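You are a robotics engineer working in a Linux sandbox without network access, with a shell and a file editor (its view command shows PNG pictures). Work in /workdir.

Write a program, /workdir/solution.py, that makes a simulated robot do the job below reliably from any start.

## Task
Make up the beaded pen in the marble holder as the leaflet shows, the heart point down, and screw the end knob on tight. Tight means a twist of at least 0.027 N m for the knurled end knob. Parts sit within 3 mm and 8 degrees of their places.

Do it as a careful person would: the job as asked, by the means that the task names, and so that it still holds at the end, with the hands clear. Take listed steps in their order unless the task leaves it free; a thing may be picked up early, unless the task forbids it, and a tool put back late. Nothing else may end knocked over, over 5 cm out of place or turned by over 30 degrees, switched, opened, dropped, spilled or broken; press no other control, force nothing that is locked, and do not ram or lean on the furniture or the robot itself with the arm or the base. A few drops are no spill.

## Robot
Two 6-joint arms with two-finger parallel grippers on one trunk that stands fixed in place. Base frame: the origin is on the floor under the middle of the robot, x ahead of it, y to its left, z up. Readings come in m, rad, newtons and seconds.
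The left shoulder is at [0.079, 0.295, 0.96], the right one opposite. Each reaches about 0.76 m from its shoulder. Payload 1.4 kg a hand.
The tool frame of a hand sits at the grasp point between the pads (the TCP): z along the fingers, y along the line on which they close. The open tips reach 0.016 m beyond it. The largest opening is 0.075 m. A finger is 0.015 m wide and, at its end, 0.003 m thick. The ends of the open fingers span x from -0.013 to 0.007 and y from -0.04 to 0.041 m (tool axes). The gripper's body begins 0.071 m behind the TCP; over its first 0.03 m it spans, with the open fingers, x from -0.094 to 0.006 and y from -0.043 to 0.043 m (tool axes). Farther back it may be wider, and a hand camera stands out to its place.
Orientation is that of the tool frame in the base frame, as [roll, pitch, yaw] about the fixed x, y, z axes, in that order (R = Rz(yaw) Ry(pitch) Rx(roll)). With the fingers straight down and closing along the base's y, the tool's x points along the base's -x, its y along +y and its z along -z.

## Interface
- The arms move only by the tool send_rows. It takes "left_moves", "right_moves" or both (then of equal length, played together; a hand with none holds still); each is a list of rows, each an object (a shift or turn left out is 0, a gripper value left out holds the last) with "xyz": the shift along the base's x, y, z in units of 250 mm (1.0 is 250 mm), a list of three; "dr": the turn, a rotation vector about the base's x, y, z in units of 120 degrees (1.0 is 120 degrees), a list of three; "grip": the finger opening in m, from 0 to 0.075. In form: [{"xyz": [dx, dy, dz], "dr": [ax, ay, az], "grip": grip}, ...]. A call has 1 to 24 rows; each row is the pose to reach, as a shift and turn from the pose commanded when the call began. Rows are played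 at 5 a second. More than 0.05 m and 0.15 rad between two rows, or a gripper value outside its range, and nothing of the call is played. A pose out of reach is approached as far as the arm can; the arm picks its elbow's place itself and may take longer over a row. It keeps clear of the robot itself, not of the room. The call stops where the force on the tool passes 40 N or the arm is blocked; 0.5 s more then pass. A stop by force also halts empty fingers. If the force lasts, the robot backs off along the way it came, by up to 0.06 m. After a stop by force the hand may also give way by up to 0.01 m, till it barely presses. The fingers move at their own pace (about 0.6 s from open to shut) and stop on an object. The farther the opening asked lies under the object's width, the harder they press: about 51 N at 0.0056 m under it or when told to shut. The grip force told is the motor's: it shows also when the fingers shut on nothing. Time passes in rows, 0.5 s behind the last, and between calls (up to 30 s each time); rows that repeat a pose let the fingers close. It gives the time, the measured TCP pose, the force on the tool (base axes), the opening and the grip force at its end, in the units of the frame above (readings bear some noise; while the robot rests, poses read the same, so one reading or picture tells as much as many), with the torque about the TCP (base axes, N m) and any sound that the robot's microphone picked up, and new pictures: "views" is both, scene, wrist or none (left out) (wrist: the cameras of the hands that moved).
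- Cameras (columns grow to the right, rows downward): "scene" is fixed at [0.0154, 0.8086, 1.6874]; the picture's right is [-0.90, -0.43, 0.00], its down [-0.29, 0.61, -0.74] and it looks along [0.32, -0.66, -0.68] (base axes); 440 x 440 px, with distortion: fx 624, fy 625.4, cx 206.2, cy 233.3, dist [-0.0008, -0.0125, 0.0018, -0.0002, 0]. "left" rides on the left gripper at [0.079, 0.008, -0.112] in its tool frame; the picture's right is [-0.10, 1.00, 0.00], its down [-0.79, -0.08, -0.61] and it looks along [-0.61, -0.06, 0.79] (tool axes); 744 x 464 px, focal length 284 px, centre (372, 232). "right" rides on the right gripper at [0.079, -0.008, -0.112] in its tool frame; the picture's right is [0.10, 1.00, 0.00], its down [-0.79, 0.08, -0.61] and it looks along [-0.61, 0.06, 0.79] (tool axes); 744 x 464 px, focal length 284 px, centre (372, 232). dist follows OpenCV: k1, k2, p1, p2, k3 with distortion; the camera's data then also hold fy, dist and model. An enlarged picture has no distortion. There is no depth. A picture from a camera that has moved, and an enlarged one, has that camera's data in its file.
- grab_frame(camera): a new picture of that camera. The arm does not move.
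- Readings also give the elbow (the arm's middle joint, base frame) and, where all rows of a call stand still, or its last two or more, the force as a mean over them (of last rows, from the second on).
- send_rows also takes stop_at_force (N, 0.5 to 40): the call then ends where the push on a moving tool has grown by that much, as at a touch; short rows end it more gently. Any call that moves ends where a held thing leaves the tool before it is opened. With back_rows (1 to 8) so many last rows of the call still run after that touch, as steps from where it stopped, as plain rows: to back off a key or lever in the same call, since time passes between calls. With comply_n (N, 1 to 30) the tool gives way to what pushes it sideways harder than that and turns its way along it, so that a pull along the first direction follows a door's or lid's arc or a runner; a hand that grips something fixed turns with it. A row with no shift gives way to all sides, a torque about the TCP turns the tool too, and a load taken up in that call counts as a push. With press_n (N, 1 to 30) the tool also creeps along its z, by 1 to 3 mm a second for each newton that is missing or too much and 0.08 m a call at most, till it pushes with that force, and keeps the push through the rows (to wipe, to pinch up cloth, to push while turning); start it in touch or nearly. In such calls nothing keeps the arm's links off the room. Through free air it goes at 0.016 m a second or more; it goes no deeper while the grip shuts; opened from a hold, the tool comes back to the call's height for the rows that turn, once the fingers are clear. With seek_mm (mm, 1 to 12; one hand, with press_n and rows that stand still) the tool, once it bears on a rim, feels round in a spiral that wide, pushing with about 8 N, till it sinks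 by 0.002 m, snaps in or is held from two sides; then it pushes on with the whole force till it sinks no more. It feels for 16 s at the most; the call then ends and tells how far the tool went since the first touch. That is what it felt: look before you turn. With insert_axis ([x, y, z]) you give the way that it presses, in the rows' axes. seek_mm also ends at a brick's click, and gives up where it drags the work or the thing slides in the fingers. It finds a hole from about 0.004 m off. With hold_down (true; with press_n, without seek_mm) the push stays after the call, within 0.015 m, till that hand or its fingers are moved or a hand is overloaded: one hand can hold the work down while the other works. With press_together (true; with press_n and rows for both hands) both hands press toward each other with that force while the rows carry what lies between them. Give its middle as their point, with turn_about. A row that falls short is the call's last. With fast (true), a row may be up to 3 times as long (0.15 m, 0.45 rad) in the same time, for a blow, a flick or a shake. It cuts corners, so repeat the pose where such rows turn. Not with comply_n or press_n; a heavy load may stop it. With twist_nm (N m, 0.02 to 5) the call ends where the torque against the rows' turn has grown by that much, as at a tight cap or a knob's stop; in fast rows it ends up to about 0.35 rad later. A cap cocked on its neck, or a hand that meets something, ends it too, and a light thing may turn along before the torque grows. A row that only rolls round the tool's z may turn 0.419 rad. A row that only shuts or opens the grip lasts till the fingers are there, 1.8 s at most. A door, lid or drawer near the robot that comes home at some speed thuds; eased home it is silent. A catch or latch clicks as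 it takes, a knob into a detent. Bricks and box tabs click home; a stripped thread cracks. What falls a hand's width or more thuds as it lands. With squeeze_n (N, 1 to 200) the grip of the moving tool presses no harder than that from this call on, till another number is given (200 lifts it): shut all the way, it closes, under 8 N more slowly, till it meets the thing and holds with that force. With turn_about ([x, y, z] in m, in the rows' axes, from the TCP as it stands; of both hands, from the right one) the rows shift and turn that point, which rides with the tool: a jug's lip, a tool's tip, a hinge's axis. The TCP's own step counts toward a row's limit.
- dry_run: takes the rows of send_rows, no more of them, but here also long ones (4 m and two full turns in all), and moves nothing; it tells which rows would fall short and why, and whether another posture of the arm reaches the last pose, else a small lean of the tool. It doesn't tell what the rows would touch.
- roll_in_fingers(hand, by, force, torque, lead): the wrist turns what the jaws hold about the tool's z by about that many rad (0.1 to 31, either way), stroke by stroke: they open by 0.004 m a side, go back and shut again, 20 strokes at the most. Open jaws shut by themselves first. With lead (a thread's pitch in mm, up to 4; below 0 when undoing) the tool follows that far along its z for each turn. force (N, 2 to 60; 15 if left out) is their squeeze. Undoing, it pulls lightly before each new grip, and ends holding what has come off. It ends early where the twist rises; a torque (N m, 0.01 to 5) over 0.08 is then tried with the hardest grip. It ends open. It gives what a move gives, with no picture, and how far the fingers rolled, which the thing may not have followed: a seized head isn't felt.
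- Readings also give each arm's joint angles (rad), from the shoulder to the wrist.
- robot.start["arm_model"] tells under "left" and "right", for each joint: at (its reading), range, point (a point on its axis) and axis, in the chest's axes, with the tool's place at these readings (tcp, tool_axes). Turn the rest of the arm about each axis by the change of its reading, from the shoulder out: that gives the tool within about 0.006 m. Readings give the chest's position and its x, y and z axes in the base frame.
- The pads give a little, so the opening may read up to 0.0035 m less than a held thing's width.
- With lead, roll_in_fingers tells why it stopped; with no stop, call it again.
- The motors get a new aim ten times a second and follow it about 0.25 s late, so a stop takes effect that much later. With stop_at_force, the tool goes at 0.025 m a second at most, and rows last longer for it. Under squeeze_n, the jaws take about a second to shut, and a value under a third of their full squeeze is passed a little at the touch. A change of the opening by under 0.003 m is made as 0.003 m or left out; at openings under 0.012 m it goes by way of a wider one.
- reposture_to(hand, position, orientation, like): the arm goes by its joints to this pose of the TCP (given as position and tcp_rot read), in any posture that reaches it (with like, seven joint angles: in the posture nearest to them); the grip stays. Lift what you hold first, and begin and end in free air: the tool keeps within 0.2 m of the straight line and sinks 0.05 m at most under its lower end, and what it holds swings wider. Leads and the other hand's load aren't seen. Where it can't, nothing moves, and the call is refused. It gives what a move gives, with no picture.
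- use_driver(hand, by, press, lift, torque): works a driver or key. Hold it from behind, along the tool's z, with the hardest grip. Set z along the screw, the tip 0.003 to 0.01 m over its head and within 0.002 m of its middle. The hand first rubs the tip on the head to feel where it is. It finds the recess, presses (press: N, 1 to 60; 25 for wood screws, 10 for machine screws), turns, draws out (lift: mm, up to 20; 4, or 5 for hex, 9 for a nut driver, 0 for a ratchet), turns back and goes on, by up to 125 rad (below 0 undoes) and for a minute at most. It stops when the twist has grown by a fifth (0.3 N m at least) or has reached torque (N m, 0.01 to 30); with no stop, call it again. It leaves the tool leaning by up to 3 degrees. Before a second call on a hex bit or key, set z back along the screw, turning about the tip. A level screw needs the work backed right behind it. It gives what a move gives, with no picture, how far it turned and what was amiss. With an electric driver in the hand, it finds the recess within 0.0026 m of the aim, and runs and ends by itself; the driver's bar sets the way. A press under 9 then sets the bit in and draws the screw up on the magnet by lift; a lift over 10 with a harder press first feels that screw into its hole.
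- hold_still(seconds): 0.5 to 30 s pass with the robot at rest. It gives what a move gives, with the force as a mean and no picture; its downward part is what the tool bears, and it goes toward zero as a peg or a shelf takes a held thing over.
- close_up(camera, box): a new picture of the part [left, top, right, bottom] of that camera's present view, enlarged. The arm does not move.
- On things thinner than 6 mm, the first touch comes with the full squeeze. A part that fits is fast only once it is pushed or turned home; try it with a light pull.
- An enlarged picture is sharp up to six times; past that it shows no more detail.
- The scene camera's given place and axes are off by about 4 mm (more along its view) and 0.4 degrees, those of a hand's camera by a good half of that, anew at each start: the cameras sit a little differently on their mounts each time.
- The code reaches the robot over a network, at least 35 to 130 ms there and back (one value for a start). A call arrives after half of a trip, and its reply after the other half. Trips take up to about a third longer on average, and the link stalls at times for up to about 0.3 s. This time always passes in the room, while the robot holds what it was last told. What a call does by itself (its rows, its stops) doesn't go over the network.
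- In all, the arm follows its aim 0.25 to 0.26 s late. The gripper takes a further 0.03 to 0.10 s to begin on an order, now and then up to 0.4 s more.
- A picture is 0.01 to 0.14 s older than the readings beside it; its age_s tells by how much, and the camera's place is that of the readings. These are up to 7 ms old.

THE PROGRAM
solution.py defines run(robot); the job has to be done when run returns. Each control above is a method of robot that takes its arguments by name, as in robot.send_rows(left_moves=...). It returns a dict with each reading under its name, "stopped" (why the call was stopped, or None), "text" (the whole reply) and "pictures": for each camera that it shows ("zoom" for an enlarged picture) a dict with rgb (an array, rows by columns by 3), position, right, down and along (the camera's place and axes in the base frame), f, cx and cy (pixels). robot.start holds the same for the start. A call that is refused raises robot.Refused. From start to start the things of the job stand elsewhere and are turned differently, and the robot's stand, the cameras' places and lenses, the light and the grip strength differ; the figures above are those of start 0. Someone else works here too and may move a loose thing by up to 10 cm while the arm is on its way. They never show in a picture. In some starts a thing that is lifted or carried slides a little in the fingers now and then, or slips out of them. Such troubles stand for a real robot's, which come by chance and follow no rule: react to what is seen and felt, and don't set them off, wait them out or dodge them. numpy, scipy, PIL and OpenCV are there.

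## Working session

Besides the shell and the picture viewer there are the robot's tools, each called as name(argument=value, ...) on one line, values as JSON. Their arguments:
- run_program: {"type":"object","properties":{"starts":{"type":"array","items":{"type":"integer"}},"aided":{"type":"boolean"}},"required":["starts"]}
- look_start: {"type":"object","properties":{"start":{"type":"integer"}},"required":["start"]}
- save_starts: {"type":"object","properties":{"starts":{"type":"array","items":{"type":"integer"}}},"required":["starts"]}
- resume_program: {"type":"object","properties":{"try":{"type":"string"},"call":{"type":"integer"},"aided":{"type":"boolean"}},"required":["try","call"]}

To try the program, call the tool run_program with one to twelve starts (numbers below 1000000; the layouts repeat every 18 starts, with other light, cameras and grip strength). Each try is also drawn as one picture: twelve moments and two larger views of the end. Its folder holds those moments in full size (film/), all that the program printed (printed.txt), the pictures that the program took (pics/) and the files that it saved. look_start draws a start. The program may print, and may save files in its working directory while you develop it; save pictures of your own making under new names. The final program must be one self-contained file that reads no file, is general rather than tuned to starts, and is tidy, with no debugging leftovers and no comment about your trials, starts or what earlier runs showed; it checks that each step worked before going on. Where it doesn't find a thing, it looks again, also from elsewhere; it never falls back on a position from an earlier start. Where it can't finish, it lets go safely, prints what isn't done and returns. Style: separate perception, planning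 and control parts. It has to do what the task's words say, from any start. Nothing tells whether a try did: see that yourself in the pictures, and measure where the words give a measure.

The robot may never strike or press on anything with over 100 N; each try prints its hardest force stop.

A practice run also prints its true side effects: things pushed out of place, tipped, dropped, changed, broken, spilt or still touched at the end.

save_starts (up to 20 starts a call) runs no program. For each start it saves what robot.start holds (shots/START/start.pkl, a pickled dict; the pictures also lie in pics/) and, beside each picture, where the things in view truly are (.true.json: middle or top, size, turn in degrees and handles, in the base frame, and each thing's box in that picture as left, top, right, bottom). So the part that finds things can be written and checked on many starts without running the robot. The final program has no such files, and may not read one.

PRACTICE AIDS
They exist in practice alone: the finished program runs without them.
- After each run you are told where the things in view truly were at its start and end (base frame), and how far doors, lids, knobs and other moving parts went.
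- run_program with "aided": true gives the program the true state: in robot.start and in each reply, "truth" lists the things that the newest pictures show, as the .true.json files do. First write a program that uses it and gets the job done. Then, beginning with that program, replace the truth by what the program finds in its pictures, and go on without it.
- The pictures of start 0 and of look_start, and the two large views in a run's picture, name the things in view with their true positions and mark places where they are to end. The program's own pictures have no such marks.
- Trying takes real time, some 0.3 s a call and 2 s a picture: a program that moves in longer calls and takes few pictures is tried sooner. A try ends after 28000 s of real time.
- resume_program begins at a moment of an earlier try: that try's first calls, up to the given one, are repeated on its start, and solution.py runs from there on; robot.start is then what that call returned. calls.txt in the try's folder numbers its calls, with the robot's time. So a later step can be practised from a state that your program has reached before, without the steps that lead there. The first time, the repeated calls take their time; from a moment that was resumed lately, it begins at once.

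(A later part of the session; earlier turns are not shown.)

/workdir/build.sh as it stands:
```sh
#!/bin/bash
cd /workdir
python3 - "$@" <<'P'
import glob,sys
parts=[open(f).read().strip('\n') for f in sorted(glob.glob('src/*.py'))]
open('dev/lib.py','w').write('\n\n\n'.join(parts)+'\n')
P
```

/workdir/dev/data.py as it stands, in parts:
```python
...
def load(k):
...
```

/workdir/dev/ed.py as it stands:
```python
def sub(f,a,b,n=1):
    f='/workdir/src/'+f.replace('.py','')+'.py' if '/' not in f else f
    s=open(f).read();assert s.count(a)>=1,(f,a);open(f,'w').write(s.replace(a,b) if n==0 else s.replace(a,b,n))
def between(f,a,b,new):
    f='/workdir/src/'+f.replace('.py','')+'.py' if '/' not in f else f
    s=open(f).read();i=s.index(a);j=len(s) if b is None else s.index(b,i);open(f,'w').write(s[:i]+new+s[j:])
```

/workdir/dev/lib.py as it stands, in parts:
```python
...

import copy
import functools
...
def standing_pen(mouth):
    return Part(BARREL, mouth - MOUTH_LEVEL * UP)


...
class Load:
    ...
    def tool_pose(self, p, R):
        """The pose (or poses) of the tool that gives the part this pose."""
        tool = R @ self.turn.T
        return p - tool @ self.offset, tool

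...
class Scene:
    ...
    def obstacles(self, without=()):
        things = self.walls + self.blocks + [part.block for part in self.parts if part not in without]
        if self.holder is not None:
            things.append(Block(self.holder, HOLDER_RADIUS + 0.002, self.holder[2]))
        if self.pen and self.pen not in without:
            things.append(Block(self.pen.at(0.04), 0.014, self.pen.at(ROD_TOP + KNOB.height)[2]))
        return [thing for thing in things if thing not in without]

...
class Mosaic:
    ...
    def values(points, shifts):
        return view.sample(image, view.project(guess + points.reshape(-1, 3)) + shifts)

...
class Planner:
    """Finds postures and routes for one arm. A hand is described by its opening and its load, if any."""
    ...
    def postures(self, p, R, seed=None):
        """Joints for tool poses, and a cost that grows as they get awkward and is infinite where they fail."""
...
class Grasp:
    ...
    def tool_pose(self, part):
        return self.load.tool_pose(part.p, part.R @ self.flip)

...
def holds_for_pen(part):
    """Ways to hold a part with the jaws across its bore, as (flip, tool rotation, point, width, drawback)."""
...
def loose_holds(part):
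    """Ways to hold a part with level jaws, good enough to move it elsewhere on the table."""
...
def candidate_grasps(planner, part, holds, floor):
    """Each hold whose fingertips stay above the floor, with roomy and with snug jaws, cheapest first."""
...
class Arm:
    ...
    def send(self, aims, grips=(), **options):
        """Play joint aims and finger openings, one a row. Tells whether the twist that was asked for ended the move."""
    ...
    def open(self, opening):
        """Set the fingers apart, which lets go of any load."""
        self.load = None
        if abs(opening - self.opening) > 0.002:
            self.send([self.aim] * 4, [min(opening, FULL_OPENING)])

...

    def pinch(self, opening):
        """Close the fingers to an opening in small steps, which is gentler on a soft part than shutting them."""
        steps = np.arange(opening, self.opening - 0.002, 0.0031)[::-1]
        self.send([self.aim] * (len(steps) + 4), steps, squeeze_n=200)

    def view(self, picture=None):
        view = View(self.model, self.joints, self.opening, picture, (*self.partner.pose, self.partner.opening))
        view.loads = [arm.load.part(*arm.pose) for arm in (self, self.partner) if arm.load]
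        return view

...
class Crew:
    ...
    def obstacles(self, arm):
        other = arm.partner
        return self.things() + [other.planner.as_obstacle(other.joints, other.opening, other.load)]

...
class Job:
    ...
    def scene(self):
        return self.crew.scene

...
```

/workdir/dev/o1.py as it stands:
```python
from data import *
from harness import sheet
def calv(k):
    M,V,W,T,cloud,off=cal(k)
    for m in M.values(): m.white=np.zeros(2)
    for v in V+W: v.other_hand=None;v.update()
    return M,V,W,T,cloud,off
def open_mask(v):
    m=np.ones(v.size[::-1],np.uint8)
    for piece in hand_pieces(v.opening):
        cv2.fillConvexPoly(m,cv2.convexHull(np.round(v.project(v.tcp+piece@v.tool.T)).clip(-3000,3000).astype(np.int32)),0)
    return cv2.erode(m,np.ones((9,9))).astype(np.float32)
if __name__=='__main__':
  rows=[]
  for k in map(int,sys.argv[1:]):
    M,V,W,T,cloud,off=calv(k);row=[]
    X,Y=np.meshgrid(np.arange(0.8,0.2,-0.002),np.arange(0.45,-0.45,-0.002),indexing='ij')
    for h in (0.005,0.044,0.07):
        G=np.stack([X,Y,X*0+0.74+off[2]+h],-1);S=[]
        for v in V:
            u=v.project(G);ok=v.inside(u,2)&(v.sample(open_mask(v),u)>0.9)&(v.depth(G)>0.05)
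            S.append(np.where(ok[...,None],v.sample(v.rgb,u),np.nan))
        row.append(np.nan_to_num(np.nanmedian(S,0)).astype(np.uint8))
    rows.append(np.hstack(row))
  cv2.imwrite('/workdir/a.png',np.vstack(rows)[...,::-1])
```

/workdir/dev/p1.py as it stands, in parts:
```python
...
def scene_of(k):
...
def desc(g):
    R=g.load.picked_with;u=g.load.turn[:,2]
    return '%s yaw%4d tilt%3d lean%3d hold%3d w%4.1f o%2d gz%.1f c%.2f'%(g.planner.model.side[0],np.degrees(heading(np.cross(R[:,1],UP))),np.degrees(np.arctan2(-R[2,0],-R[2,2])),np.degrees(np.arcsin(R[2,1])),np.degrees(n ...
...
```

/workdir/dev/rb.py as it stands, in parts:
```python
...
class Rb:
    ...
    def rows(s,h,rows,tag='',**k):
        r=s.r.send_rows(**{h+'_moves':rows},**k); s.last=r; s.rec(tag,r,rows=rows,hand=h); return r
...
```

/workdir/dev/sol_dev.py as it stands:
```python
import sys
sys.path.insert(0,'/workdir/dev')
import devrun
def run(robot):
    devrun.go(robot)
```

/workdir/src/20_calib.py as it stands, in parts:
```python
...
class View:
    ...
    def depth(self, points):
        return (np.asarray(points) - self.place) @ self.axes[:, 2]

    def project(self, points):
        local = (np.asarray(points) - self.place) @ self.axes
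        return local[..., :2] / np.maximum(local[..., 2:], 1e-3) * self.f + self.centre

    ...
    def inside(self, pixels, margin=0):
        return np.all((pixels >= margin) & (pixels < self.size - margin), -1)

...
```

run_program(starts=[39,41,42,44], aided=true)

```text
start 39: the program ran to its end; ended at 1571 s after 663 calls; force stops 0; side effects: none; picture: runs/038_start39/film.png
truly, at the start (base frame, m): marble pen holder middle [0.486, 0.095, 0.762], turned 9.0 degrees; pen barrel middle [0.421, 0.284, 0.761], turned 95.0 degrees; purple bead middle [0.57, -0.102, 0.747], turned 118.0 degrees; gold spacer middle [0.469, 0.174, 0.744], turned -113.0 degrees; heart bead middle [0.574, 0.023, 0.75], turned 65.0 degrees; gold spacer middle [0.398, 0.009, 0.744], turned 2.0 degrees; green bead middle [0.365, 0.039, 0.747], turned -165.0 degrees; knurled end knob middle [0.497, 0.216, 0.748], turned 128.0 degrees; washi dispenser middle [0.487, -0.22, 0.78], turned -90.0 degrees; bead board middle [0.485, -0.06, 0.748], turned -90.0 degrees; pen rest middle [0.419, 0.313, 0.75], turned -85.0 degrees; leaflet middle [0.704, 0.09, 0.883], turned -90.0 degrees
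truly, at the end (base frame, m): marble pen holder middle [0.486, 0.095, 0.762], turned 9.0 degrees; pen barrel middle [0.486, 0.095, 0.827], turned -58.0 degrees; purple bead middle [0.486, 0.095, 0.843], turned 116.0 degrees; gold spacer middle [0.486, 0.096, 0.854], turned -154.0 degrees; heart bead middle [0.486, 0.096, 0.868], turned 28.0 degrees; gold spacer middle [0.486, 0.095, 0.882], turned 6.0 degrees; green bead middle [0.486, 0.096, 0.893], turned -151.0 degrees; knurled end knob middle [0.486, 0.095, 0.91], turned 121.0 degrees; pen rest middle [0.419, 0.313, 0.75], turned -86.0 degrees; purple washi roll middle [0.454, -0.523, 0.767], turned 0.0 degrees; green washi roll middle [0.454, -0.578, 0.767], turned 0.0 degrees; roll rest middle [0.455, -0.55, 0.745], turned -90.0 degrees; washi dispenser middle [0.487, -0.22, 0.78], turned -90.0 degrees; pink washi roll middle [0.544, -0.523, 0.767], turned 0.0 degrees; roll rest middle [0.545, -0.55, 0.745], turned -90.0 degrees; wooden spindle middle [0.499, -0.669, 0.76], turned 0.0 degrees
Setback: the left arm did not get through: stopped in row 6 (left hand): the held thing left the tool; the commanded pose is now the measured one
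The pen is made up and its knob is tight.

start 41: the program ran to its end; ended at 1698 s after 794 calls; force stops 0; side effects: none; picture: runs/038_start41/film.png
truly, at the start (base frame, m): marble pen holder middle [0.56, 0.133, 0.762], turned -148.0 degrees; pen barrel middle [0.542, 0.291, 0.761], turned 109.0 degrees; purple bead middle [0.454, 0.002, 0.747], turned -22.0 degrees; gold spacer middle [0.438, 0.06, 0.744], turned 157.0 degrees; heart bead middle [0.61, 0.27, 0.75], turned 80.0 degrees; gold spacer middle [0.458, 0.245, 0.744], turned 17.0 degrees; green bead middle [0.636, 0.032, 0.747], turned -23.0 degrees; knurled end knob middle [0.459, 0.135, 0.748], turned 33.0 degrees; pen rest middle [0.532, 0.319, 0.75], turned -71.0 degrees; bead board middle [0.535, -0.01, 0.748], turned -90.0 degrees; washi dispenser middle [0.537, -0.17, 0.78], turned -90.0 degrees
truly, at the end (base frame, m): marble pen holder middle [0.56, 0.133, 0.762], turned -148.0 degrees; pen barrel middle [0.559, 0.133, 0.827], turned -33.0 degrees; purple bead middle [0.559, 0.133, 0.843], turned -8.0 degrees; gold spacer middle [0.559, 0.132, 0.854], turned 157.0 degrees; heart bead middle [0.559, 0.133, 0.868], turned 56.0 degrees; gold spacer middle [0.559, 0.133, 0.882], turned -12.0 degrees; green bead middle [0.559, 0.133, 0.893], turned -43.0 degrees; knurled end knob middle [0.559, 0.133, 0.91], turned 38.0 degrees; purple washi roll middle [0.504, -0.473, 0.767], turned 0.0 degrees; green washi roll middle [0.504, -0.528, 0.767], turned 0.0 degrees; roll rest middle [0.505, -0.5, 0.745], turned -90.0 degrees; pen rest middle [0.532, 0.319, 0.75], turned -71.0 degrees; pink washi roll middle [0.594, -0.473, 0.767], turned 0.0 degrees
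Setback: the left arm did not get through: stopped in row 8 (left hand): the held thing left the tool; the commanded pose is now the measured one
Setback: the left arm did not get through: stopped in row 8 (left hand): the held thing left the tool; the commanded pose is now the measured one
The pen is made up and its knob is tight.

start 42: the program ran to its end; ended at 1440 s after 642 calls; force stops 0; side effects: none; picture: runs/038_start42/film.png
truly, at the start (base frame, m): marble pen holder middle [0.503, 0.097, 0.762], turned 177.0 degrees; pen barrel middle [0.503, 0.236, 0.761], turned 70.0 degrees; purple bead middle [0.439, -0.073, 0.757], turned 126.0 degrees; gold spacer middle [0.453, -0.016, 0.754], turned -155.0 degrees; heart bead middle [0.419, 0.327, 0.75], turned -40.0 degrees; gold spacer middle [0.544, -0.021, 0.744], turned 28.0 degrees; green bead middle [0.386, 0.084, 0.747], turned 104.0 degrees; knurled end knob middle [0.414, 0.037, 0.748], turned -47.0 degrees; pen rest middle [0.513, 0.264, 0.75], turned -110.0 degrees; green washi roll middle [0.454, -0.578, 0.767], turned 0.0 degrees; roll rest middle [0.455, -0.55, 0.745], turned -90.0 degrees; washi dispenser middle [0.487, -0.22, 0.78], turned -90.0 degrees; leaflet middle [0.674, 0.141, 0.883], turned -82.0 degrees; roll rest middle [0.545, -0.55, 0.745], turned -90.0 degrees; bead board middle [0.451, -0.077, 0.748], turned -94.0 degrees; wooden spindle middle [0.499, -0.669, 0.76], turned 0.0 degrees
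truly, at the end (base frame, m): marble pen holder middle [0.503, 0.097, 0.762], turned 176.0 degrees; pen barrel middle [0.503, 0.097, 0.827], turned -70.0 degrees; purple bead middle [0.503, 0.097, 0.843], turned 107.0 degrees; gold spacer middle [0.503, 0.097, 0.854], turned -148.0 degrees; heart bead middle [0.503, 0.097, 0.868], turned -29.0 degrees; gold spacer middle [0.503, 0.097, 0.882], turned 38.0 degrees; green bead middle [0.503, 0.097, 0.893], turned 108.0 degrees; knurled end knob middle [0.503, 0.097, 0.91], turned -35.0 degrees; purple washi roll middle [0.454, -0.523, 0.767], turned 0.0 degrees; green washi roll middle [0.454, -0.578, 0.767], turned 0.0 degrees; roll rest middle [0.455, -0.55, 0.745], turned -90.0 degrees; pen rest middle [0.513, 0.264, 0.75], turned -110.0 degrees; washi dispenser middle [0.487, -0.22, 0.78], turned -90.0 degrees; pink washi roll middle [0.544, -0.523, 0.767], turned 0.0 degrees; roll rest middle [0.545, -0.55, 0.745], turned -90.0 degrees; wooden spindle middle [0.499, -0.669, 0.76], turned 0.0 degrees
The pen is made up and its knob is tight.

start 44: the program ran to its end; ended at 1555 s after 715 calls; force stops 0; side effects: none; picture: runs/038_start44/film.png
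truly, at the start (base frame, m): marble pen holder middle [0.521, 0.175, 0.762], turned 93.0 degrees; pen barrel middle [0.519, 0.352, 0.761], turned 94.0 degrees; purple bead middle [0.397, -0.06, 0.747], turned 52.0 degrees; gold spacer middle [0.405, -0.01, 0.744], turned 88.0 degrees; heart bead middle [0.398, 0.244, 0.75], turned -94.0 degrees; gold spacer middle [0.507, 0.082, 0.754], turned -28.0 degrees; green bead middle [0.407, 0.065, 0.747], turned 42.0 degrees; knurled end knob middle [0.402, 0.137, 0.748], turned -38.0 degrees; purple washi roll middle [0.454, -0.423, 0.767], turned 0.0 degrees; green washi roll middle [0.454, -0.478, 0.767], turned 0.0 degrees; roll rest middle [0.455, -0.45, 0.745], turned -90.0 degrees; pink washi roll middle [0.544, -0.423, 0.767], turned 0.0 degrees; wooden spindle middle [0.499, -0.569, 0.76], turned 0.0 degrees; roll rest middle [0.545, -0.45, 0.745], turned -90.0 degrees; spindle rest middle [0.5, -0.575, 0.745], turned -90.0 degrees; pen rest middle [0.517, 0.381, 0.75], turned -86.0 degrees
truly, at the end (base frame, m): marble pen holder middle [0.521, 0.174, 0.762], turned 92.0 degrees; pen barrel middle [0.521, 0.174, 0.827], turned -31.0 degrees; purple bead middle [0.52, 0.174, 0.843], turned 53.0 degrees; gold spacer middle [0.52, 0.174, 0.882], turned 89.0 degrees; heart bead middle [0.52, 0.174, 0.868], turned -33.0 degrees; gold spacer middle [0.52, 0.174, 0.854], turned -10.0 degrees; green bead middle [0.52, 0.174, 0.893], turned 25.0 degrees; knurled end knob middle [0.52, 0.174, 0.91], turned -12.0 degrees; purple washi roll middle [0.454, -0.423, 0.767], turned 0.0 degrees; green washi roll middle [0.454, -0.478, 0.767], turned 0.0 degrees; roll rest middle [0.455, -0.45, 0.745], turned -90.0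 degrees; pen rest middle [0.517, 0.381, 0.75], turned -86.0 degrees; pink washi roll middle [0.544, -0.423, 0.767], turned 0.0 degrees; wooden spindle middle [0.499, -0.569, 0.76], turned 0.0 degrees; roll rest middle [0.545, -0.45, 0.745], turned -90.0 degrees; spindle rest middle [0.5, -0.575, 0.745], turned -90.0 degrees
The pen is made up and its knob is tight.
```

```bash
cd /workdir; cat /tmp/p1.txt; for s in 39 41; do grep -B9 -A3 SETBACK runs/038_start$s/log.txt | cut -c1-220; echo; done; grep -h "mount\|calib\|END" runs/038_*/log.txt | cut -c1-220
```

```text
--- 0
  pen barrel   l yaw -76 tilt-24 lean 29 hold 65 w10.0 o22 gz-2.1 c1.29 | goal yaw  25 c0.94 0.2s
--- 1
  pen barrel   l yaw -78 tilt-24 lean  0 hold 65 w11.5 o24 gz-3.1 c0.48 | goal yaw -45 c0.24 0.2s
--- 2
  pen barrel   l yaw -60 tilt-24 lean 29 hold 65 w10.0 o22 gz-2.1 c0.47 | goal yaw -21 c0.13 0.2s
--- 3
  pen barrel   l yaw -85 tilt-29 lean  0 hold 59 w11.5 o24 gz-5.5 c0.53 | goal yaw -51 c0.28 0.2s
--- 4
  pen barrel   l yaw -98 tilt-24 lean 29 hold 65 w10.0 o22 gz-2.1 c0.95 | goal yaw  29 c0.55 0.1s
--- 5
  pen barrel   l yaw -71 tilt-24 lean 29 hold 65 w10.0 o22 gz-2.1 c0.61 | goal yaw   1 c0.23 0.2s
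--- 6
  pen barrel   l yaw-109 tilt-24 lean 29 hold 65 w10.0 o22 gz-2.1 c0.64 | goal yaw -33 c0.17 0.2s
--- 7
  pen barrel   l yaw -54 tilt-19 lean 29 hold 70 w10.0 o22 gz-0.6 c0.93 | goal yaw -39 c0.46 0.1s
  end knob     r yaw  12 tilt 14 lean  0 hold 27 w16.0 o28 gz11.2 c1.36 | STAGE [399. -19. 750.] 2.7s
--- 8
  pen barrel   l yaw -86 tilt-29 lean  0 hold 59 w11.5 o24 gz-5.5 c0.50 | goal yaw -27 c0.22 0.2s
--- 9
  pen barrel   l yaw -47 tilt-24 lean  0 hold 65 w11.5 o24 gz-3.1 c0.25 | goal yaw -39 c0.20 0.2s
   there is no way to take the purple bead
--- 10
  pen barrel   l yaw -67 tilt-29 lean  0 hold 59 w11.5 o24 gz-5.5 c0.86 | goal yaw-102 c0.68 0.3s
   there is no way to take the end knob
--- 11
  pen barrel   l yaw-119 tilt-24 lean  0 hold 65 w11.5 o24 gz-3.1 c0.59 | goal yaw   0 c0.32 0.3s
--- 12
  pen barrel   l yaw -62 tilt-24 lean 29 hold 65 w10.0 o22 gz-2.1 c1.23 | goal yaw -47 c0.54 0.5s
--- 13
  pen barrel   l yaw -91 tilt-29 lean  0 hold 59 w11.5 o24 gz-5.5 c0.45 | goal yaw -33 c0.25 0.9s
--- 14
  pen barrel   l yaw -91 tilt-29 lean  0 hold 59 w11.5 o24 gz-5.5 c0.77 | goal yaw -65 c0.48 0.4s
  purple bead  l yaw -61 tilt 46 lean  0 hold111 w16.0 o22 gz11.0 c1.49 | STAGE [394.  40. 749.] 11.0s
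--- 15
  pen barrel   l yaw -96 tilt-29 lean  0 hold 59 w11.5 o24 gz-5.5 c0.53 | goal yaw  11 c0.25 0.2s
--- 16
  pen barrel   l yaw -63 tilt-24 lean  0 hold 65 w11.5 o24 gz-3.1 c0.34 | goal yaw -29 c0.16 0.1s
--- 17
  pen barrel   r yaw  78 tilt 40 lean  0 hold-49 w11.5 o24 gz-9.9 c0.14 | STAGE [412.  65. 750.] 3.5s
[84]  socket [83, 84] (([482.7, 97.6, 778. ]), ([ 1. , -2.1, -0.4]), (10)) [([0.486, 0.095, 0.762], 9)]
[84]  => across, along [ 0.7 11. ]
[87]  load [86, 87] off [-28.9 -0.2 -1.4] pen barrel [482.5 98. 832.4] ax[-0.1 -0.3] yaw-51 T-off [-2.5 3. -5.6] yaw -53 tilt 1 F0.54 [0.65, 0.72] 9 [-0.9 0.5 -0.7]
[87]  => across, along [ 0.8 -24.6]
[91]  pen [90, 91] pen barrel [482.3 97.7 821.2] ax[-0.3 -0.7] yaw0 T-off [-2.7 2.7 -5.8] yaw -53 tilt 1 [0.9, 0.96]
[92] ---- step 1 real 208s cpu 53s
[98] identify [96, 98] purple bead [ 566. -100. 742.] -> purple bead [ 566.2 -101.3 741.5] ax[0. 0.] yaw0 T-off [-3.8 0.7 -5.5] yaw 118 tilt 0 [1, 1]
[98] PICK purple bead l yaw -30 tilt 45 lean 0 hold 45 w16 o28 gz12 c0.28
[104]  relocate [96, 98, 104] [ 1.2 1.3 -1.1] purple bead [ 567.5 -100.  740.4] ax[-0. 0.] yaw0 T-off [-2.5 2. -6.6] yaw 118 tilt 0 [1, 1, 1]
[108] SETBACK the left arm did not get through: stopped in row 6 (left hand): the held thing left the tool; the commanded pose is now the measured one
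[142] scene table 735.0 holder [484. 98. 779.] pen True walls 1 blocks 9 [('pur', 566, -102, 742), ('gre', 362, 42, 742), ('hea', 568, 24, 742), ('hea', 442, -240, 757), ('end', 494, 220, 737), ('end', 466, 176, 737), ('
[148]  pen [144, 148] pen barrel [480.8 97.4 823.3] ax[ 0.1 -0.6] yaw0 T-off [-4.2 2.4 -3.7] yaw -53 tilt 1 [0.79, 0.86]
[148] ---- step 1 real 284s cpu 65s

[92]  socket [91, 92] (([562.6, 134.1, 773.1]), ([-0.1, 0.2, -0.4]), (-30)) [([0.56, 0.133, 0.762], -148)]
[92]  => across, along [1.2 9.8]
[95]  load [94, 95] off [-29.1  0.1 -0.9] pen barrel [561. 132.3 825.1] ax[-0.1 -0.2] yaw-27 T-off [ 2.  -0.7 -10.9] yaw -29 tilt 1 F0.23 [0.64, 0.83] 9 [ 0.5 0.5 -3.9]
[95]  => across, along [ 2.1 -27. ]
[99]  pen [98, 99] pen barrel [563.8 133. 816.9] ax[ 0.1 -0. ] yaw0 T-off [ 3.8  0. -10.1] yaw -28 tilt 0 [0.98, 0.54]
[100] ---- step 1 real 220s cpu 59s
[107] identify [105, 107] purple bead [454.  2. 740.] -> purple bead [454.7  1.5 740.4] ax[0. 0.] yaw0 T-off [ 0.7 -0.5 -6.6] yaw -22 tilt 0 [1, 1]
[107] PICK purple bead l yaw -30 tilt 29 lean 0 hold 29 w16 o28 gz12 c0.10
[111]  relocate [105, 107, 111] [-0.  0. -0.3] purple bead [454.7  1.5 740.1] ax[-0. 0.] yaw0 T-off [ 0.7 -0.5 -6.9] yaw -22 tilt 0 [1, 1, 1]
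[116] SETBACK the left arm did not get through: stopped in row 8 (left hand): the held thing left the tool; the commanded pose is now the measured one
[147] scene table 728.0 holder [560. 132. 772.] pen True walls 1 blocks 9 [('pur', 458, 0, 740), ('pur', 494, -460, 750), ('gre', 638, 32, 735), ('hea', 612, 270, 735), ('hea', 500, -188, 750), ('end', 458, 134, 740), ('
[151]  pen [149, 151] pen barrel [562.2 133.5 817.6] ax[1.1 0.3] yaw0 T-off [ 2.2 0.5 -9.4] yaw -28 tilt 0 [0.89, 0.87]
[151] ---- step 1 real 286s cpu 69s
[157] identify [153, 157] purple bead [458.  0. 740.] -> purple bead [458.6  0.7 740.3] ax[0. 0.] yaw0 T-off [ 0.6 -0.3 -6.7] yaw -6 tilt 0 [1, 1]
[157] PICK purple bead l yaw -30 tilt 29 lean 0 hold 29 w16 o28 gz12 c0.10
[162]  relocate [153, 157, 162] [-0.4 -1. -0.9] purple bead [458.2 -0.3 739.5] ax[ 0. -0.] yaw0 T-off [ 0.2 -1.3 -7.5] yaw -6 tilt 0 [1, 1, 1]
[167] SETBACK the left arm did not get through: stopped in row 8 (left hand): the held thing left the tool; the commanded pose is now the measured one
[205] scene table 728.0 holder [564. 134. 772.] pen True walls 1 blocks 9 [('pur', 460, 0, 740), ('pur', 496, -460, 750), ('gre', 640, 32, 735), ('hea', 614, 272, 735), ('hea', 500, -188, 750), ('end', 460, 136, 740), ('
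[210]  pen [207, 210] pen barrel [562.3 133.3 817.3] ax[1. 0.2] yaw0 T-off [ 2.3 0.3 -9.7] yaw -28 tilt 0 [0.87, 0.89]
[210] ---- step 1 real 358s cpu 82s

[24] mount left [(([-2.6, -1.2, -2.3]), 0.97), (([-2.6, -1.2, -2.3]), 0.96), (([-2.6, -1.3, -2.2]), 0.92), (([-2.6, -1.2, -2.3]), 0.97), (([-2.6, -1.3, -2.2]), 0.98)]
[48] mount right [(([-1.4, -0.9, 1.7]), 0.93), (([-1.4, -0.8, 1.6]), 0.97), (([-1.4, -0.8, 1.6]), 0.91), (([-1.4, -0.7, 1.5]), 0.99), (([-1.5, -0.7, 1.5]), 0.97)]
[50] calib 0.22
[663] END real 1169s cpu 128s
[24] mount left [(([-0. , -1.2, -2.8]), 0.93), (([-0. , -1.2, -2.8]), 0.97), (([-0.1, -1.3, -2.8]), 0.72), (([ 0. , -1.2, -2.7]), 0.99), (([-0. , -1.2, -2.8]), 0.97)]
[48] mount right [(([ 1.1, -1.4, -1.8]), 0.5), (([ 0.1, -1. , -5.2]), 0.94), (([ 0.4, -1.1, -4.2]), 0.6), (([ 1.3, -1.5, -0.7]), 0.5), (([ 0.7, -1.3, -2.9]), 0.5)]
[50] calib 0.22
[794] END real 1309s cpu 163s
[24] mount left [(([-3.6, -0.7, 0.3]), 0.96), (([-3.6, -0.7, 0.6]), 0.7), (([-3.7, -0.8, 0.5]), 0.77), (([-3.6, -0.7, 0.3]), 0.91), (([-3.6, -0.8, 0.5]), 0.93)]
[48] mount right [(([ 3. , 1.1, -3.1]), 0.53), (([ 2.5, 1.4, -5.3]), 1), (([ 3.3, 1. , -2.3]), 0.51), (([ 2.6, 1.3, -5.1]), 0.67), (([ 2.7, 1.3, -4.8]), 0.79)]
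[50] calib 0.24
[642] END real 1142s cpu 126s
[24] mount left [(([-2.8, -1.6, -1.6]), 0.98), (([-2.8, -1.7, -1.4]), 0.97), (([-2.8, -1.9, -1.2]), 0.67), (([-2.8, -1.6, -1.6]), 0.98), (([-2.8, -1.7, -1.5]), 0.87)]
[48] mount right [(([-0.4, 0.4, -4.1]), 0.86), (([-0.3, 0.2, -3.7]), 0.95), (([-0.4, 0.4, -4. ]), 0.78), (([-0.3, 0.2, -3.7]), 0.88), (([-0.3, 0.2, -3.4]), 0.84)]
[50] calib 0.24
[715] END real 1251s cpu 142s
```

```bash
cd /workdir; sed -n 108,120p runs/038_start41/calls.txt | cut -c1-200; grep -h -A6 "PICK \(purple\|green\)" runs/038_*/log.txt | grep -E "PICK|pinch|SETB|load" | cut -c1-200; ls runs | tail -8; cat runs/036_start8/o.txt | head -30
```

```text
108 270.8 s send_rows
109 273.0 s send_rows
110 275.2 s send_rows
111 275.2 s close_up
112 277.6 s send_rows
113 279.8 s send_rows
114 282.0 s send_rows
115 285.0 s send_rows
116 286.9 s send_rows
117 288.5 s send_rows
118 291.1 s send_rows
119 294.6 s send_rows
120 299.7 s send_rows
[98] PICK purple bead l yaw -30 tilt 45 lean 0 hold 45 w16 o28 gz12 c0.28
[108] SETBACK the left arm did not get through: stopped in row 6 (left hand): the held thing left the tool; the commanded pose is now the measured one
[155] PICK purple bead l yaw -30 tilt 45 lean 0 hold 45 w16 o28 gz12 c0.33
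[171]  pinch 13.2 2.7 at [562.1 -98.9 749.3]
[180]  load [179, 180] off [ 1.5 -0.1 8.7] purple bead [478.5 97. 937.8] ax[ 0.7 -0.8] yaw0 T-off [-1.5 2. -5.2] yaw 127 tilt 6 F0.76 [0.84, 0.9] 2 [-1.9 -2.2 -0.9]
[357] PICK green bead l yaw -45 tilt 25 lean 0 hold 25 w16 o28 gz12 c0.08
[367]  pinch 12.0 5.5 at [357.7 44.5 752.5]
[375]  load [374, 375] off [0.1 0. 9.8] green bead [479.8 92.7 937.9] ax[-0.2 -1.8] yaw20 T-off [-2.2 2.7 -5.1] yaw -136 tilt 5 F0.79 [0.95, 0.85] 2 [-4. -1.5 -0.5]
[107] PICK purple bead l yaw -30 tilt 29 lean 0 hold 29 w16 o28 gz12 c0.10
[116] SETBACK the left arm did not get through: stopped in row 8 (left hand): the held thing left the tool; the commanded pose is now the measured one
[157] PICK purple bead l yaw -30 tilt 29 lean 0 hold 29 w16 o28 gz12 c0.10
[167] SETBACK the left arm did not get through: stopped in row 8 (left hand): the held thing left the tool; the commanded pose is now the measured one
[215] PICK purple bead l yaw -30 tilt 29 lean 0 hold 29 w16 o28 gz12 c0.10
[226]  pinch 13.0 3.1 at [453.6  0.2 749.7]
[235]  load [234, 235] off [-0.  0. 10.3] purple bead [565.2 133.7 931. ] ax[ 1.6 -0.1] yaw10 T-off [ 3.2 0.7 -9. ] yaw 3 tilt 6 F0.76 [0.98, 0.71] 3 [-2.3 -2.3 -1.5]
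[421] PICK green bead l yaw -15 tilt 45 lean 0 hold 45 w16 o28 gz12 c0.27
[429]  pinch 13.3 4.5 at [631.2 32.9 745.2]
[439]  load [438, 439] off [ 1.  0. 10.7] green bead [563.9 132.1 936.3] ax[ 0.6 -0.7] yaw0 T-off [ 4.9 0.1 -9.7] yaw -25 tilt 3 F0.73 [0.86, 1] 2 [-0.9 -2.4 -2.2]
[105] PICK purple bead l yaw -15 tilt 25 lean 0 hold 25 w16 o28 gz12 c0.14
[120]  pinch 12.9 5.1 at [428.5 -68.5 763.3]
[128]  load [127, 128] off [ 2.8 -0. 11.8] purple bead [492.2 101.8 937.6] ax[-0.2 0.4] yaw-10 T-off [-5.8 3.8 -5.4] yaw 118 tilt 2 F0.66 [1, 0.91] 2 [-3.4 -2.8 0.2]
[309] PICK green bead l yaw -30 tilt 25 lean 0 hold 25 w16 o28 gz12 c0.09
[316]  pinch 13.3 3.5 at [376.1 88.1 752.3]
[325]  load [324, 325] off [ 3.1 -0.1 9.2] green bead [498.2 100.5 941.1] ax[0.9 0.2] yaw10 T-off [-5.8 2.5 -5.9] yaw 115 tilt 4 F0.70 [1, 1] 2 [-0.8 -3.7 -0.9]
[107] PICK purple bead l yaw -30 tilt 40 lean 0 hold 40 w16 o28 gz12 c0.20
[120]  pinch 13.1 4.9 at [390.2 -53.7 750.9]
[130]  load [129, 130] off [ 1.9 -0.1 11.5] purple bead [519.7 180.8 934.4] ax[-0.1 0.1] yaw20 T-off [-0.3 4.8 -7.6] yaw 72 tilt 0 F0.75 [0.96, 0.76] 2 [-3.4 -2.6 1. ]
[361] PICK green bead l yaw -30 tilt 25 lean 0 hold 25 w16 o28 gz12 c0.10
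[370]  pinch 12.1 6.3 at [400.1 70.4 750.5]
[379]  load [378, 379] off [ 0.2 0.1 10. ] green bead [517.3 178.2 934.4] ax[-1.7 0.1] yaw20 T-off [-1.7 5.2 -7.6] yaw 57 tilt 4 F0.51 [0.81, 0.86] 2 [-3.8 -2.9 -0.5]
034_start8
035_start8
036_start8
037_start8
038_start39
038_start41
038_start42
038_start44
0 1.6 0.0126 ([397, -62, 748], 2) ([397, -62, 747], 0)
1 -1.0 0.0091 ([398, -63, 748], 9) ([395, -68, 748], 44)
2 1.3 0.0143 ([398, -63, 748], 3) ([398, -63, 747], 0)
0 0.1 0.014 ([398, -62, 748], 3) ([398, -62, 747], 0)
1 1.2 0.0133 ([397, -62, 748], 14) ([397, -61, 747], 0)
2 -1.2 0.0123 ([396, -62, 747], 3) ([396, -63, 747], 0)
0 0.5 0.0136 ([395, -63, 748], 5) ([395, -62, 747], 0)
1 -1.8 0.0129 ([394, -63, 748], 0) ([394, -63, 747], 0)
2 0.1 0.0133 ([394, -63, 748], 5) ([394, -63, 747], 0)
0 -2.0 0.0088 ([393, -63, 748], 7) ([392, -69, 748], 45)
1 -0.2 0.0 ([376, -27, 747], 97) ([376, -27, 747], 97)
2 -2.3 0.0 ([376, -27, 747], 97) ([376, -27, 747], 97)
0 -0.2 0.0 ([376, -27, 747], 97) ([376, -27, 747], 97)
1 -2.0 0.0 ([376, -27, 747], 97) ([376, -27, 747], 97)
2 0.5 0.0 ([376, -27, 747], 97) ([376, -27, 747], 97)
0 -2.4 0.0 ([376, -27, 747], 97) ([376, -27, 747], 97)
1 0.3 0.0 ([376, -27, 747], 97) ([376, -27, 747], 97)
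2 -1.7 0.0 ([376, -27, 747], 97) ([376, -27, 747], 97)
0 1.2 0.0 ([376, -27, 747], 97) ([376, -27, 747], 97)
1 -2.2 0.0 ([376, -27, 747], 97) ([376, -27, 747], 97)
2 0.8 0.0 ([376, -27, 747], 97) ([376, -27, 747], 97)
0 -1.8 0.0 ([376, -27, 747], 97) ([376, -27, 747], 97)
1 0.3 0.0 ([376, -27, 747], 97) ([376, -27, 747], 97)
2 -1.7 0.0 ([376, -27, 747], 97) ([376, -27, 747], 97)
0 -0.1 0.0 ([376, -27, 747], 97) ([376, -27, 747], 97)
1 -1.7 0.0 ([376, -27, 747], 97) ([376, -27, 747], 97)
2 0.2 0.0003 ([376, -27, 747], 97) ([376, -27, 747], 97)
0 -2.0 0.0007 ([376, -27, 747], 97) ([376, -27, 747], 97)
1 1.1 0.0 ([376, -27, 747], 97) ([376, -27, 747], 97)
2 -1.6 0.0 ([376, -27, 747], 97) ([376, -27, 747], 97)
```

```bash
cd /workdir; cat > solution.py <<'E'
import numpy as np,cv2
def run(robot):
    out=open('o.txt','w');ims=[]
    def shot():
        r=robot.close_up(camera='left',box=[300,160,460,260])
        t=[x for x in r.get('truth',[]) if x['name']=='purple bead'][0]
        im=np.rot90(r['pictures']['zoom']['rgb'],2)[...,::-1];ims.append(cv2.resize(im,(372,232)))
        return [round(1000*x) for x in t['centre']],t['tilt']
    print(shot(),file=out)
    for g in (0.0254,0.0223,0.0192,0.0161,0.013,None,None):
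        r=robot.send_rows(left_moves=[{'grip':g} if g else {}],squeeze_n=200)
        print(g,r['stopped'],r['left_grip_width'],r['left_gripper_force'],r['left_force'],r['left_position'],shot(),file=out,flush=True)
    cv2.imwrite('/workdir/a.png',np.vstack([np.hstack(ims[:4]),np.hstack(ims[4:8])]))
E
```

```text
(no output)
```

resume_program(try="038_start41", call=115, aided=true)

```text
start 41: the program ran to its end; ended at 292 s after 15 calls; force stops 0; side effects: bp purple is still touched; picture: runs/039_start41/film.png
truly, at the start (base frame, m): marble pen holder middle [0.56, 0.133, 0.762], turned -148.0 degrees; pen barrel middle [0.542, 0.291, 0.761], turned 109.0 degrees; purple bead middle [0.454, 0.002, 0.747], turned -22.0 degrees; gold spacer middle [0.438, 0.06, 0.744], turned 157.0 degrees; heart bead middle [0.61, 0.27, 0.75], turned 80.0 degrees; gold spacer middle [0.458, 0.245, 0.744], turned 17.0 degrees; green bead middle [0.636, 0.032, 0.747], turned -23.0 degrees; knurled end knob middle [0.459, 0.135, 0.748], turned 33.0 degrees; pen rest middle [0.532, 0.319, 0.75], turned -71.0 degrees; bead board middle [0.535, -0.01, 0.748], turned -90.0 degrees; washi dispenser middle [0.537, -0.17, 0.78], turned -90.0 degrees
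truly, at the end (base frame, m): marble pen holder middle [0.56, 0.133, 0.762], turned -148.0 degrees; pen barrel middle [0.56, 0.133, 0.827], turned -28.0 degrees; purple bead middle [0.455, 0.003, 0.748], turned -7.0 degrees; gold spacer middle [0.438, 0.06, 0.744], turned 157.0 degrees; heart bead middle [0.61, 0.27, 0.75], turned 80.0 degrees; gold spacer middle [0.458, 0.245, 0.744], turned 17.0 degrees; green bead middle [0.636, 0.032, 0.747], turned -23.0 degrees; knurled end knob middle [0.459, 0.135, 0.748], turned 33.0 degrees; bead board middle [0.535, -0.01, 0.748], turned -90.0 degrees; washi dispenser middle [0.537, -0.17, 0.78], turned -90.0 degrees; pen rest middle [0.532, 0.319, 0.75], turned -71.0 degrees; leaflet middle [0.754, 0.14, 0.883], turned -90.0 degrees; purple washi roll middle [0.504, -0.473, 0.767], turned 0.0 degrees; roll rest middle [0.505, -0.5, 0.745], turned -90.0 degrees; leaflet middle [0.753, -0.3, 0.883], turned -90.0 degrees; pink washi roll middle [0.594, -0.473, 0.767], turned 0.0 degrees
```

```bash
cd /workdir; cat runs/039_start41/o.txt
```

```text
([454, 2, 747], 0)
0.0254 None 0.0257 0.1 [2.2, -1.6, 0.6] [0.4567, 0.0098, 0.7514] ([454, 2, 747], 0)
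0.0223 None 0.0226 0.1 [1.2, -0.1, -0.3] [0.4567, 0.0097, 0.7514] ([454, 2, 747], 0)
0.0192 None 0.0195 0.0 [1.5, -0.8, 0.9] [0.4567, 0.0097, 0.7514] ([454, 2, 747], 0)
0.0161 None 0.0167 0.0 [1.1, -1.2, 1.1] [0.4566, 0.0097, 0.7513] ([456, 2, 748], 12)
0.013 stopped in row 1 (left hand): the held thing left the tool; the commanded pose is now the measured one 0.013 2.9 [1.5, -1.4, 1.1] [0.4566, 0.0097, 0.7513] ([455, 3, 748], 6)
None None 0.013 2.6 [1.2, 0.0, 0.4] [0.4568, 0.0093, 0.7513] ([455, 3, 748], 6)
None None 0.013 2.9 [0.7, -0.2, -0.4] [0.4568, 0.0093, 0.7513] ([455, 3, 748], 6)
```

View /workdir/a.png

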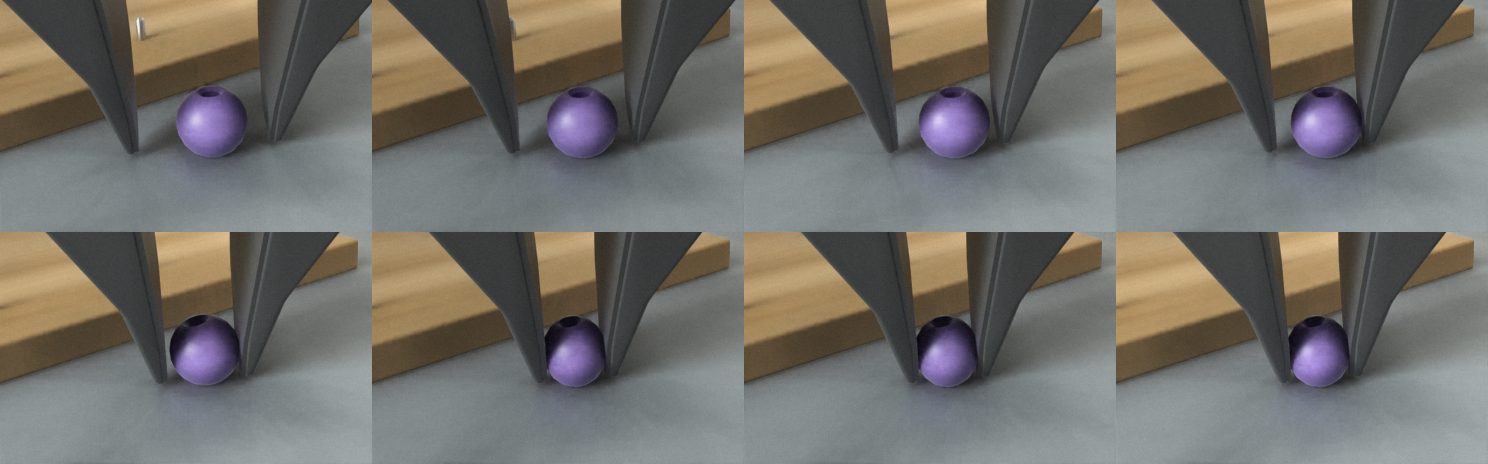

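```bash
cd /workdir/dev; export OMP_NUM_THREADS=1; cat > /tmp/e5.py <<'E'
from ed import *
between('50_control','    def pinch(','    def view(','''    def pinch(self, opening):
        """Close the fingers to an opening in small steps, which is gentler on a soft part than shutting them."""
        for step in np.arange(opening, self.opening - 0.002, 0.0031)[::-1]:
            with contextlib.suppress(Setback):      # a part that bounces between the fingers is reported as lost
                self.send([self.aim] * 2, [step], squeeze_n=200)
        self.send([self.aim] * 3, [opening])

''')
sub('00_head','import copy','import contextlib\nimport copy')
E
PYTHONPATH=. python3 /tmp/e5.py; cd ..; ./build.sh; cp dev/sol_dev.py solution.py; python3 - <<'E'
import json,glob
for k in (10,9,17,7,14):
    f=glob.glob(f'/workdir/shots/{k}/pics/*scene.true.json')[0]
    print(k,[(t['name'],t.get('centre'),t.get('yaw'),t.get('tilt'),t.get('size') if 'disp' in t['name'] else '') for t in json.load(open(f))  if not any(w in t['name'] for w in('roll','spindle'))] if isinstance(json.load(open(f)),list) else json.load(open(f)).keys())
E
python3 -c "
import cv2,glob,numpy as np
ims=[cv2.resize(cv2.imread(glob.glob('/workdir/shots/%d/pics/*scene.png'%k)[0]),None,fx=1.7,fy=1.7,interpolation=cv2.INTER_CUBIC) for k in (10,9)]
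cv2.imwrite('/workdir/a.png',np.hstack(ims))"
```

```text
10 dict_keys(['time_s', 'things'])
9 dict_keys(['time_s', 'things'])
17 dict_keys(['time_s', 'things'])
7 dict_keys(['time_s', 'things'])
14 dict_keys(['time_s', 'things'])
```

View /workdir/a.png

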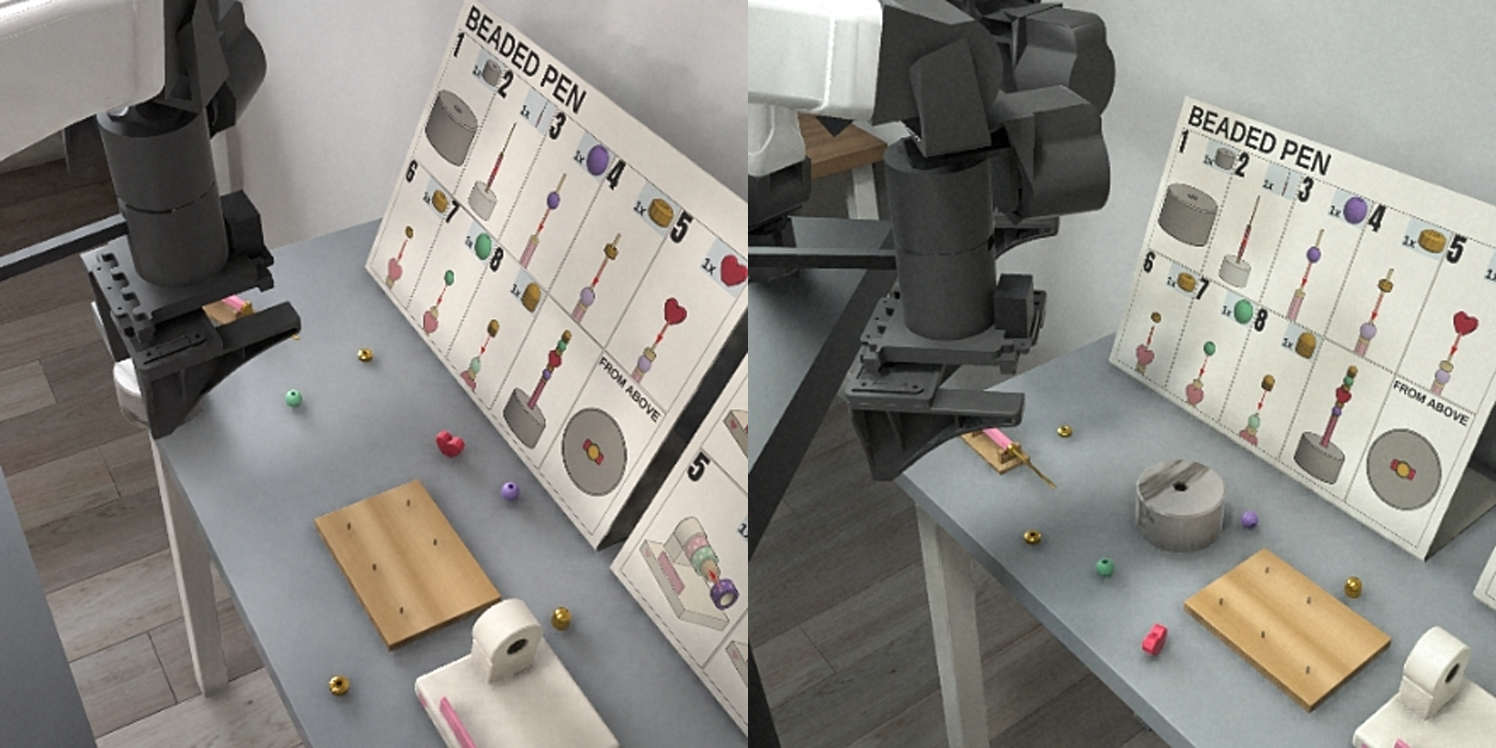

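```bash
cd /workdir/dev; export OMP_NUM_THREADS=1; cat > p2.py <<'E'
from p1 import *
k=10;M,s=scene_of(k);P=[Planner(m) for m in M.values()];T=calv(k)[3];off=calv(k)[5]
for t in T:
    if t['name'] in('washi dispenser','knurled end knob','leaflet','bead board','marble pen holder'): print(t)
print(off);print([(mm_.corners.round(3).tolist(),mm_.radius,round(mm_.top,3)) for mm_ in s.blocks if mm_.corners.ndim>1]);print([(w.middle.round(3).tolist(),w.normal.round(2).tolist()) for w in s.walls])
part=[p for p in s.parts if p.kind is KNOB][0];print(part.p*1000)
s.pen=standing_pen(s.holder);s.parts=[part]
for pl,ot in((P[0],P[1]),(P[1],P[0])):
    G=candidate_grasps(pl,part,list(holds_for_pen(part))+list(loose_holds(part)),part.foot);rows=[]
    for g in G:
        p,R=g.tool_pose(part);q,st=pl.postures(p+np.array([0,.012,.04])[:,None]*UP,R)
        if np.isfinite(st.max()):
            gaps=[pl.gap(q,[b],g.opening).min() for b in s.obstacles(without=(part,))]
            rows.append((min(gaps),int(np.argmin(gaps)),desc(g),st.max()))
    rows.sort(key=lambda r:-r[0]);print(len(rows))
    for r in rows[:10]: print('%.1f'%(1000*r[0]),*r[1:])
print([type(b).__name__+' %.3f'%getattr(b,'top',0) for b in s.obstacles(without=(part,))])
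E
python3 p2.py; ls ../runs/007_start28/pics | head -30
```

```text
{'name': 'marble pen holder', 'centre': [0.32, 0.159, 0.762], 'size': [0.08, 0.08, 0.044], 'yaw': -162.0, 'tilt': 0, 'foot_top_z': [0.74, 0.784]}
{'name': 'knurled end knob', 'centre': [0.517, -0.214, 0.748], 'size': [0.014, 0.014, 0.016], 'yaw': 79.0, 'tilt': 0, 'foot_top_z': [0.74, 0.756]}
{'name': 'bead board', 'centre': [0.435, -0.11, 0.748], 'size': [0.136, 0.1, 0.017], 'yaw': -90.0, 'tilt': 0, 'foot_top_z': [0.74, 0.757]}
{'name': 'washi dispenser', 'centre': [0.438, -0.27, 0.78], 'size': [0.11, 0.105, 0.08], 'yaw': -90.0, 'tilt': 0, 'foot_top_z': [0.74, 0.82]}
{'name': 'leaflet', 'centre': [0.654, 0.04, 0.883], 'size': [0.42, 0.145, 0.287], 'yaw': -90.0, 'tilt': 0, 'foot_top_z': [0.74, 1.027]}
{'name': 'leaflet', 'centre': [0.654, -0.4, 0.883], 'size': [0.42, 0.145, 0.287], 'yaw': -90.0, 'tilt': 0, 'foot_top_z': [0.74, 1.027]}
[ 0. -0. -0.]
[([[0.387, -0.044, 0.746], [0.387, -0.18, 0.747], [0.487, -0.179, 0.746], [0.487, -0.043, 0.746]], 0.0, np.float64(0.746)), ([[0.385, 0.284], [0.421, 0.212], [0.452, 0.227], [0.416, 0.299]], 0.0, np.float64(0.755)), ([[0.386, -0.218], [0.386, -0.326], [0.494, -0.326], [0.494, -0.218]], 0.009, np.float64(0.817)), ([[0.696, 0.25], [0.78, 0.25], [0.78, 0.308], [0.696, 0.308]], 0.009, np.float64(0.817))]
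[([0.635, -0.164, 0.881], [-0.93, 0.01, 0.36])]
[ 518.2 -215.1  743. ]
22
-15.2 9 l yaw -75 tilt 50 lean  0 hold 50 w14.0 o20 gz12.6 c0.70 0.7505632818318329
-16.6 9 l yaw -75 tilt 50 lean  0 hold 50 w14.0 o26 gz12.6 c0.45 0.7505632818318329
-19.5 1 l yaw -59 tilt 55 lean  0 hold 55 w14.0 o26 gz12.8 c0.53 0.0
-19.5 1 l yaw -59 tilt 55 lean  0 hold 55 w14.0 o20 gz12.8 c0.78 0.0
-19.5 1 l yaw -75 tilt 55 lean  0 hold 55 w14.0 o26 gz12.8 c0.56 0.09000458547519252
-19.5 1 l yaw -75 tilt 55 lean  0 hold 55 w14.0 o20 gz12.8 c0.81 0.09000458547519252
-19.8 9 l yaw -59 tilt 46 lean  0 hold 46 w13.8 o26 gz12.5 c0.17 0.5478747354077694
-19.8 9 l yaw -59 tilt 46 lean  0 hold 46 w13.8 o20 gz12.5 c0.42 0.5478747354077694
-20.0 9 l yaw -59 tilt 50 lean  0 hold 50 w14.0 o20 gz12.6 c0.67 0.12197414685337071
-20.2 9 l yaw -59 tilt 50 lean  0 hold 50 w14.0 o26 gz12.6 c0.42 0.12197414685337071
574
-5.0 0 r yaw   0 tilt  5 lean  0 hold  5 w14.0 o26 gz10.0 c0.28 0.01555703236095344
-5.0 0 r yaw   0 tilt  5 lean  0 hold  5 w14.0 o20 gz10.0 c0.53 0.01555703236095344
-5.2 9 r yaw  75 tilt -9 lean  0 hold -9 w14.0 o20 gz10.8 c1.02 0.6996552997096512
-5.4 9 r yaw  15 tilt  9 lean  0 hold  9 w14.0 o26 gz10.8 c0.22 0.0
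-5.4 9 r yaw  15 tilt  9 lean  0 hold  9 w14.0 o20 gz10.8 c0.47 0.0
-6.2 9 r yaw  75 tilt -9 lean  0 hold -9 w14.0 o26 gz10.8 c0.77 0.6996552997096512
-6.8 9 r yaw  89 tilt-19 lean  0 hold-19 w14.0 o20 gz11.0 c1.38 0.3178777238372698
-7.4 9 r yaw  59 tilt  0 lean  0 hold  0 w13.8 o26 gz10.0 c0.22 0.09528869421373143
-7.4 9 r yaw  59 tilt  0 lean  0 hold  0 w13.8 o20 gz10.0 c0.47 0.09528869421373143
-7.4 9 r yaw  59 tilt  0 lean  0 hold  0 w14.0 o26 gz10.0 c0.47 0.09528869421372499
['Wall 0.000', 'Block 0.746', 'Block 0.753', 'Block 0.753', 'Block 0.753', 'Block 0.753', 'Block 0.753', 'Block 0.753', 'Block 0.755', 'Block 0.817', 'Block 0.817', 'Block 0.779', 'Block 0.917']
000_left.json
000_left.png
000_right.json
000_right.png
000_scene.json
000_scene.png
002_left.json
002_left.png
004_left.json
004_left.png
005_left.json
005_left.png
007_left.json
007_left.png
008_left.json
008_left.png
010_left.json
010_left.png
011_left.json
011_left.png
013_left.json
013_left.png
014_left.json
014_left.png
015_left.json
015_left.png
018_right.json
018_right.png
019_right.json
019_right.png
```

```bash
cd /workdir/dev; export OMP_NUM_THREADS=1; cat > p3.py <<'E'
from p1 import *
k=10;M,V,W,T,cloud,off=calv(k)
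c=np.array([0.45,-0.26,0.77]);ims=[]
for v in V:
    u=v.project(c)
    if v.inside(u,40) and v.depth(c)>0.1:
        h=0.10*v.f/v.depth(c);z=490/(2*h);Mx=np.array([[z,0,245-z*(u[0]-.5)],[0,z,245-z*(u[1]-.5)]])
        ims.append((v.depth(c),up(cv2.warpAffine(v.rgb[...,::-1],Mx,(490,490),flags=cv2.INTER_CUBIC))))
ims=[i for _,i in sorted(ims,key=lambda t:t[0])][:6]
cv2.imwrite('/workdir/a.png',np.vstack([np.hstack(ims[:3]),np.hstack(ims[3:6])]))
E
python3 p3.py
```

```text
Traceback (most recent call last):
  File "/workdir/dev/p3.py", line 8, in <module>
    ims.append((v.depth(c),up(cv2.warpAffine(v.rgb[...,::-1],Mx,(490,490),flags=cv2.INTER_CUBIC))))
                           ^^
NameError: name 'up' is not defined. Did you mean: 'np'?
```

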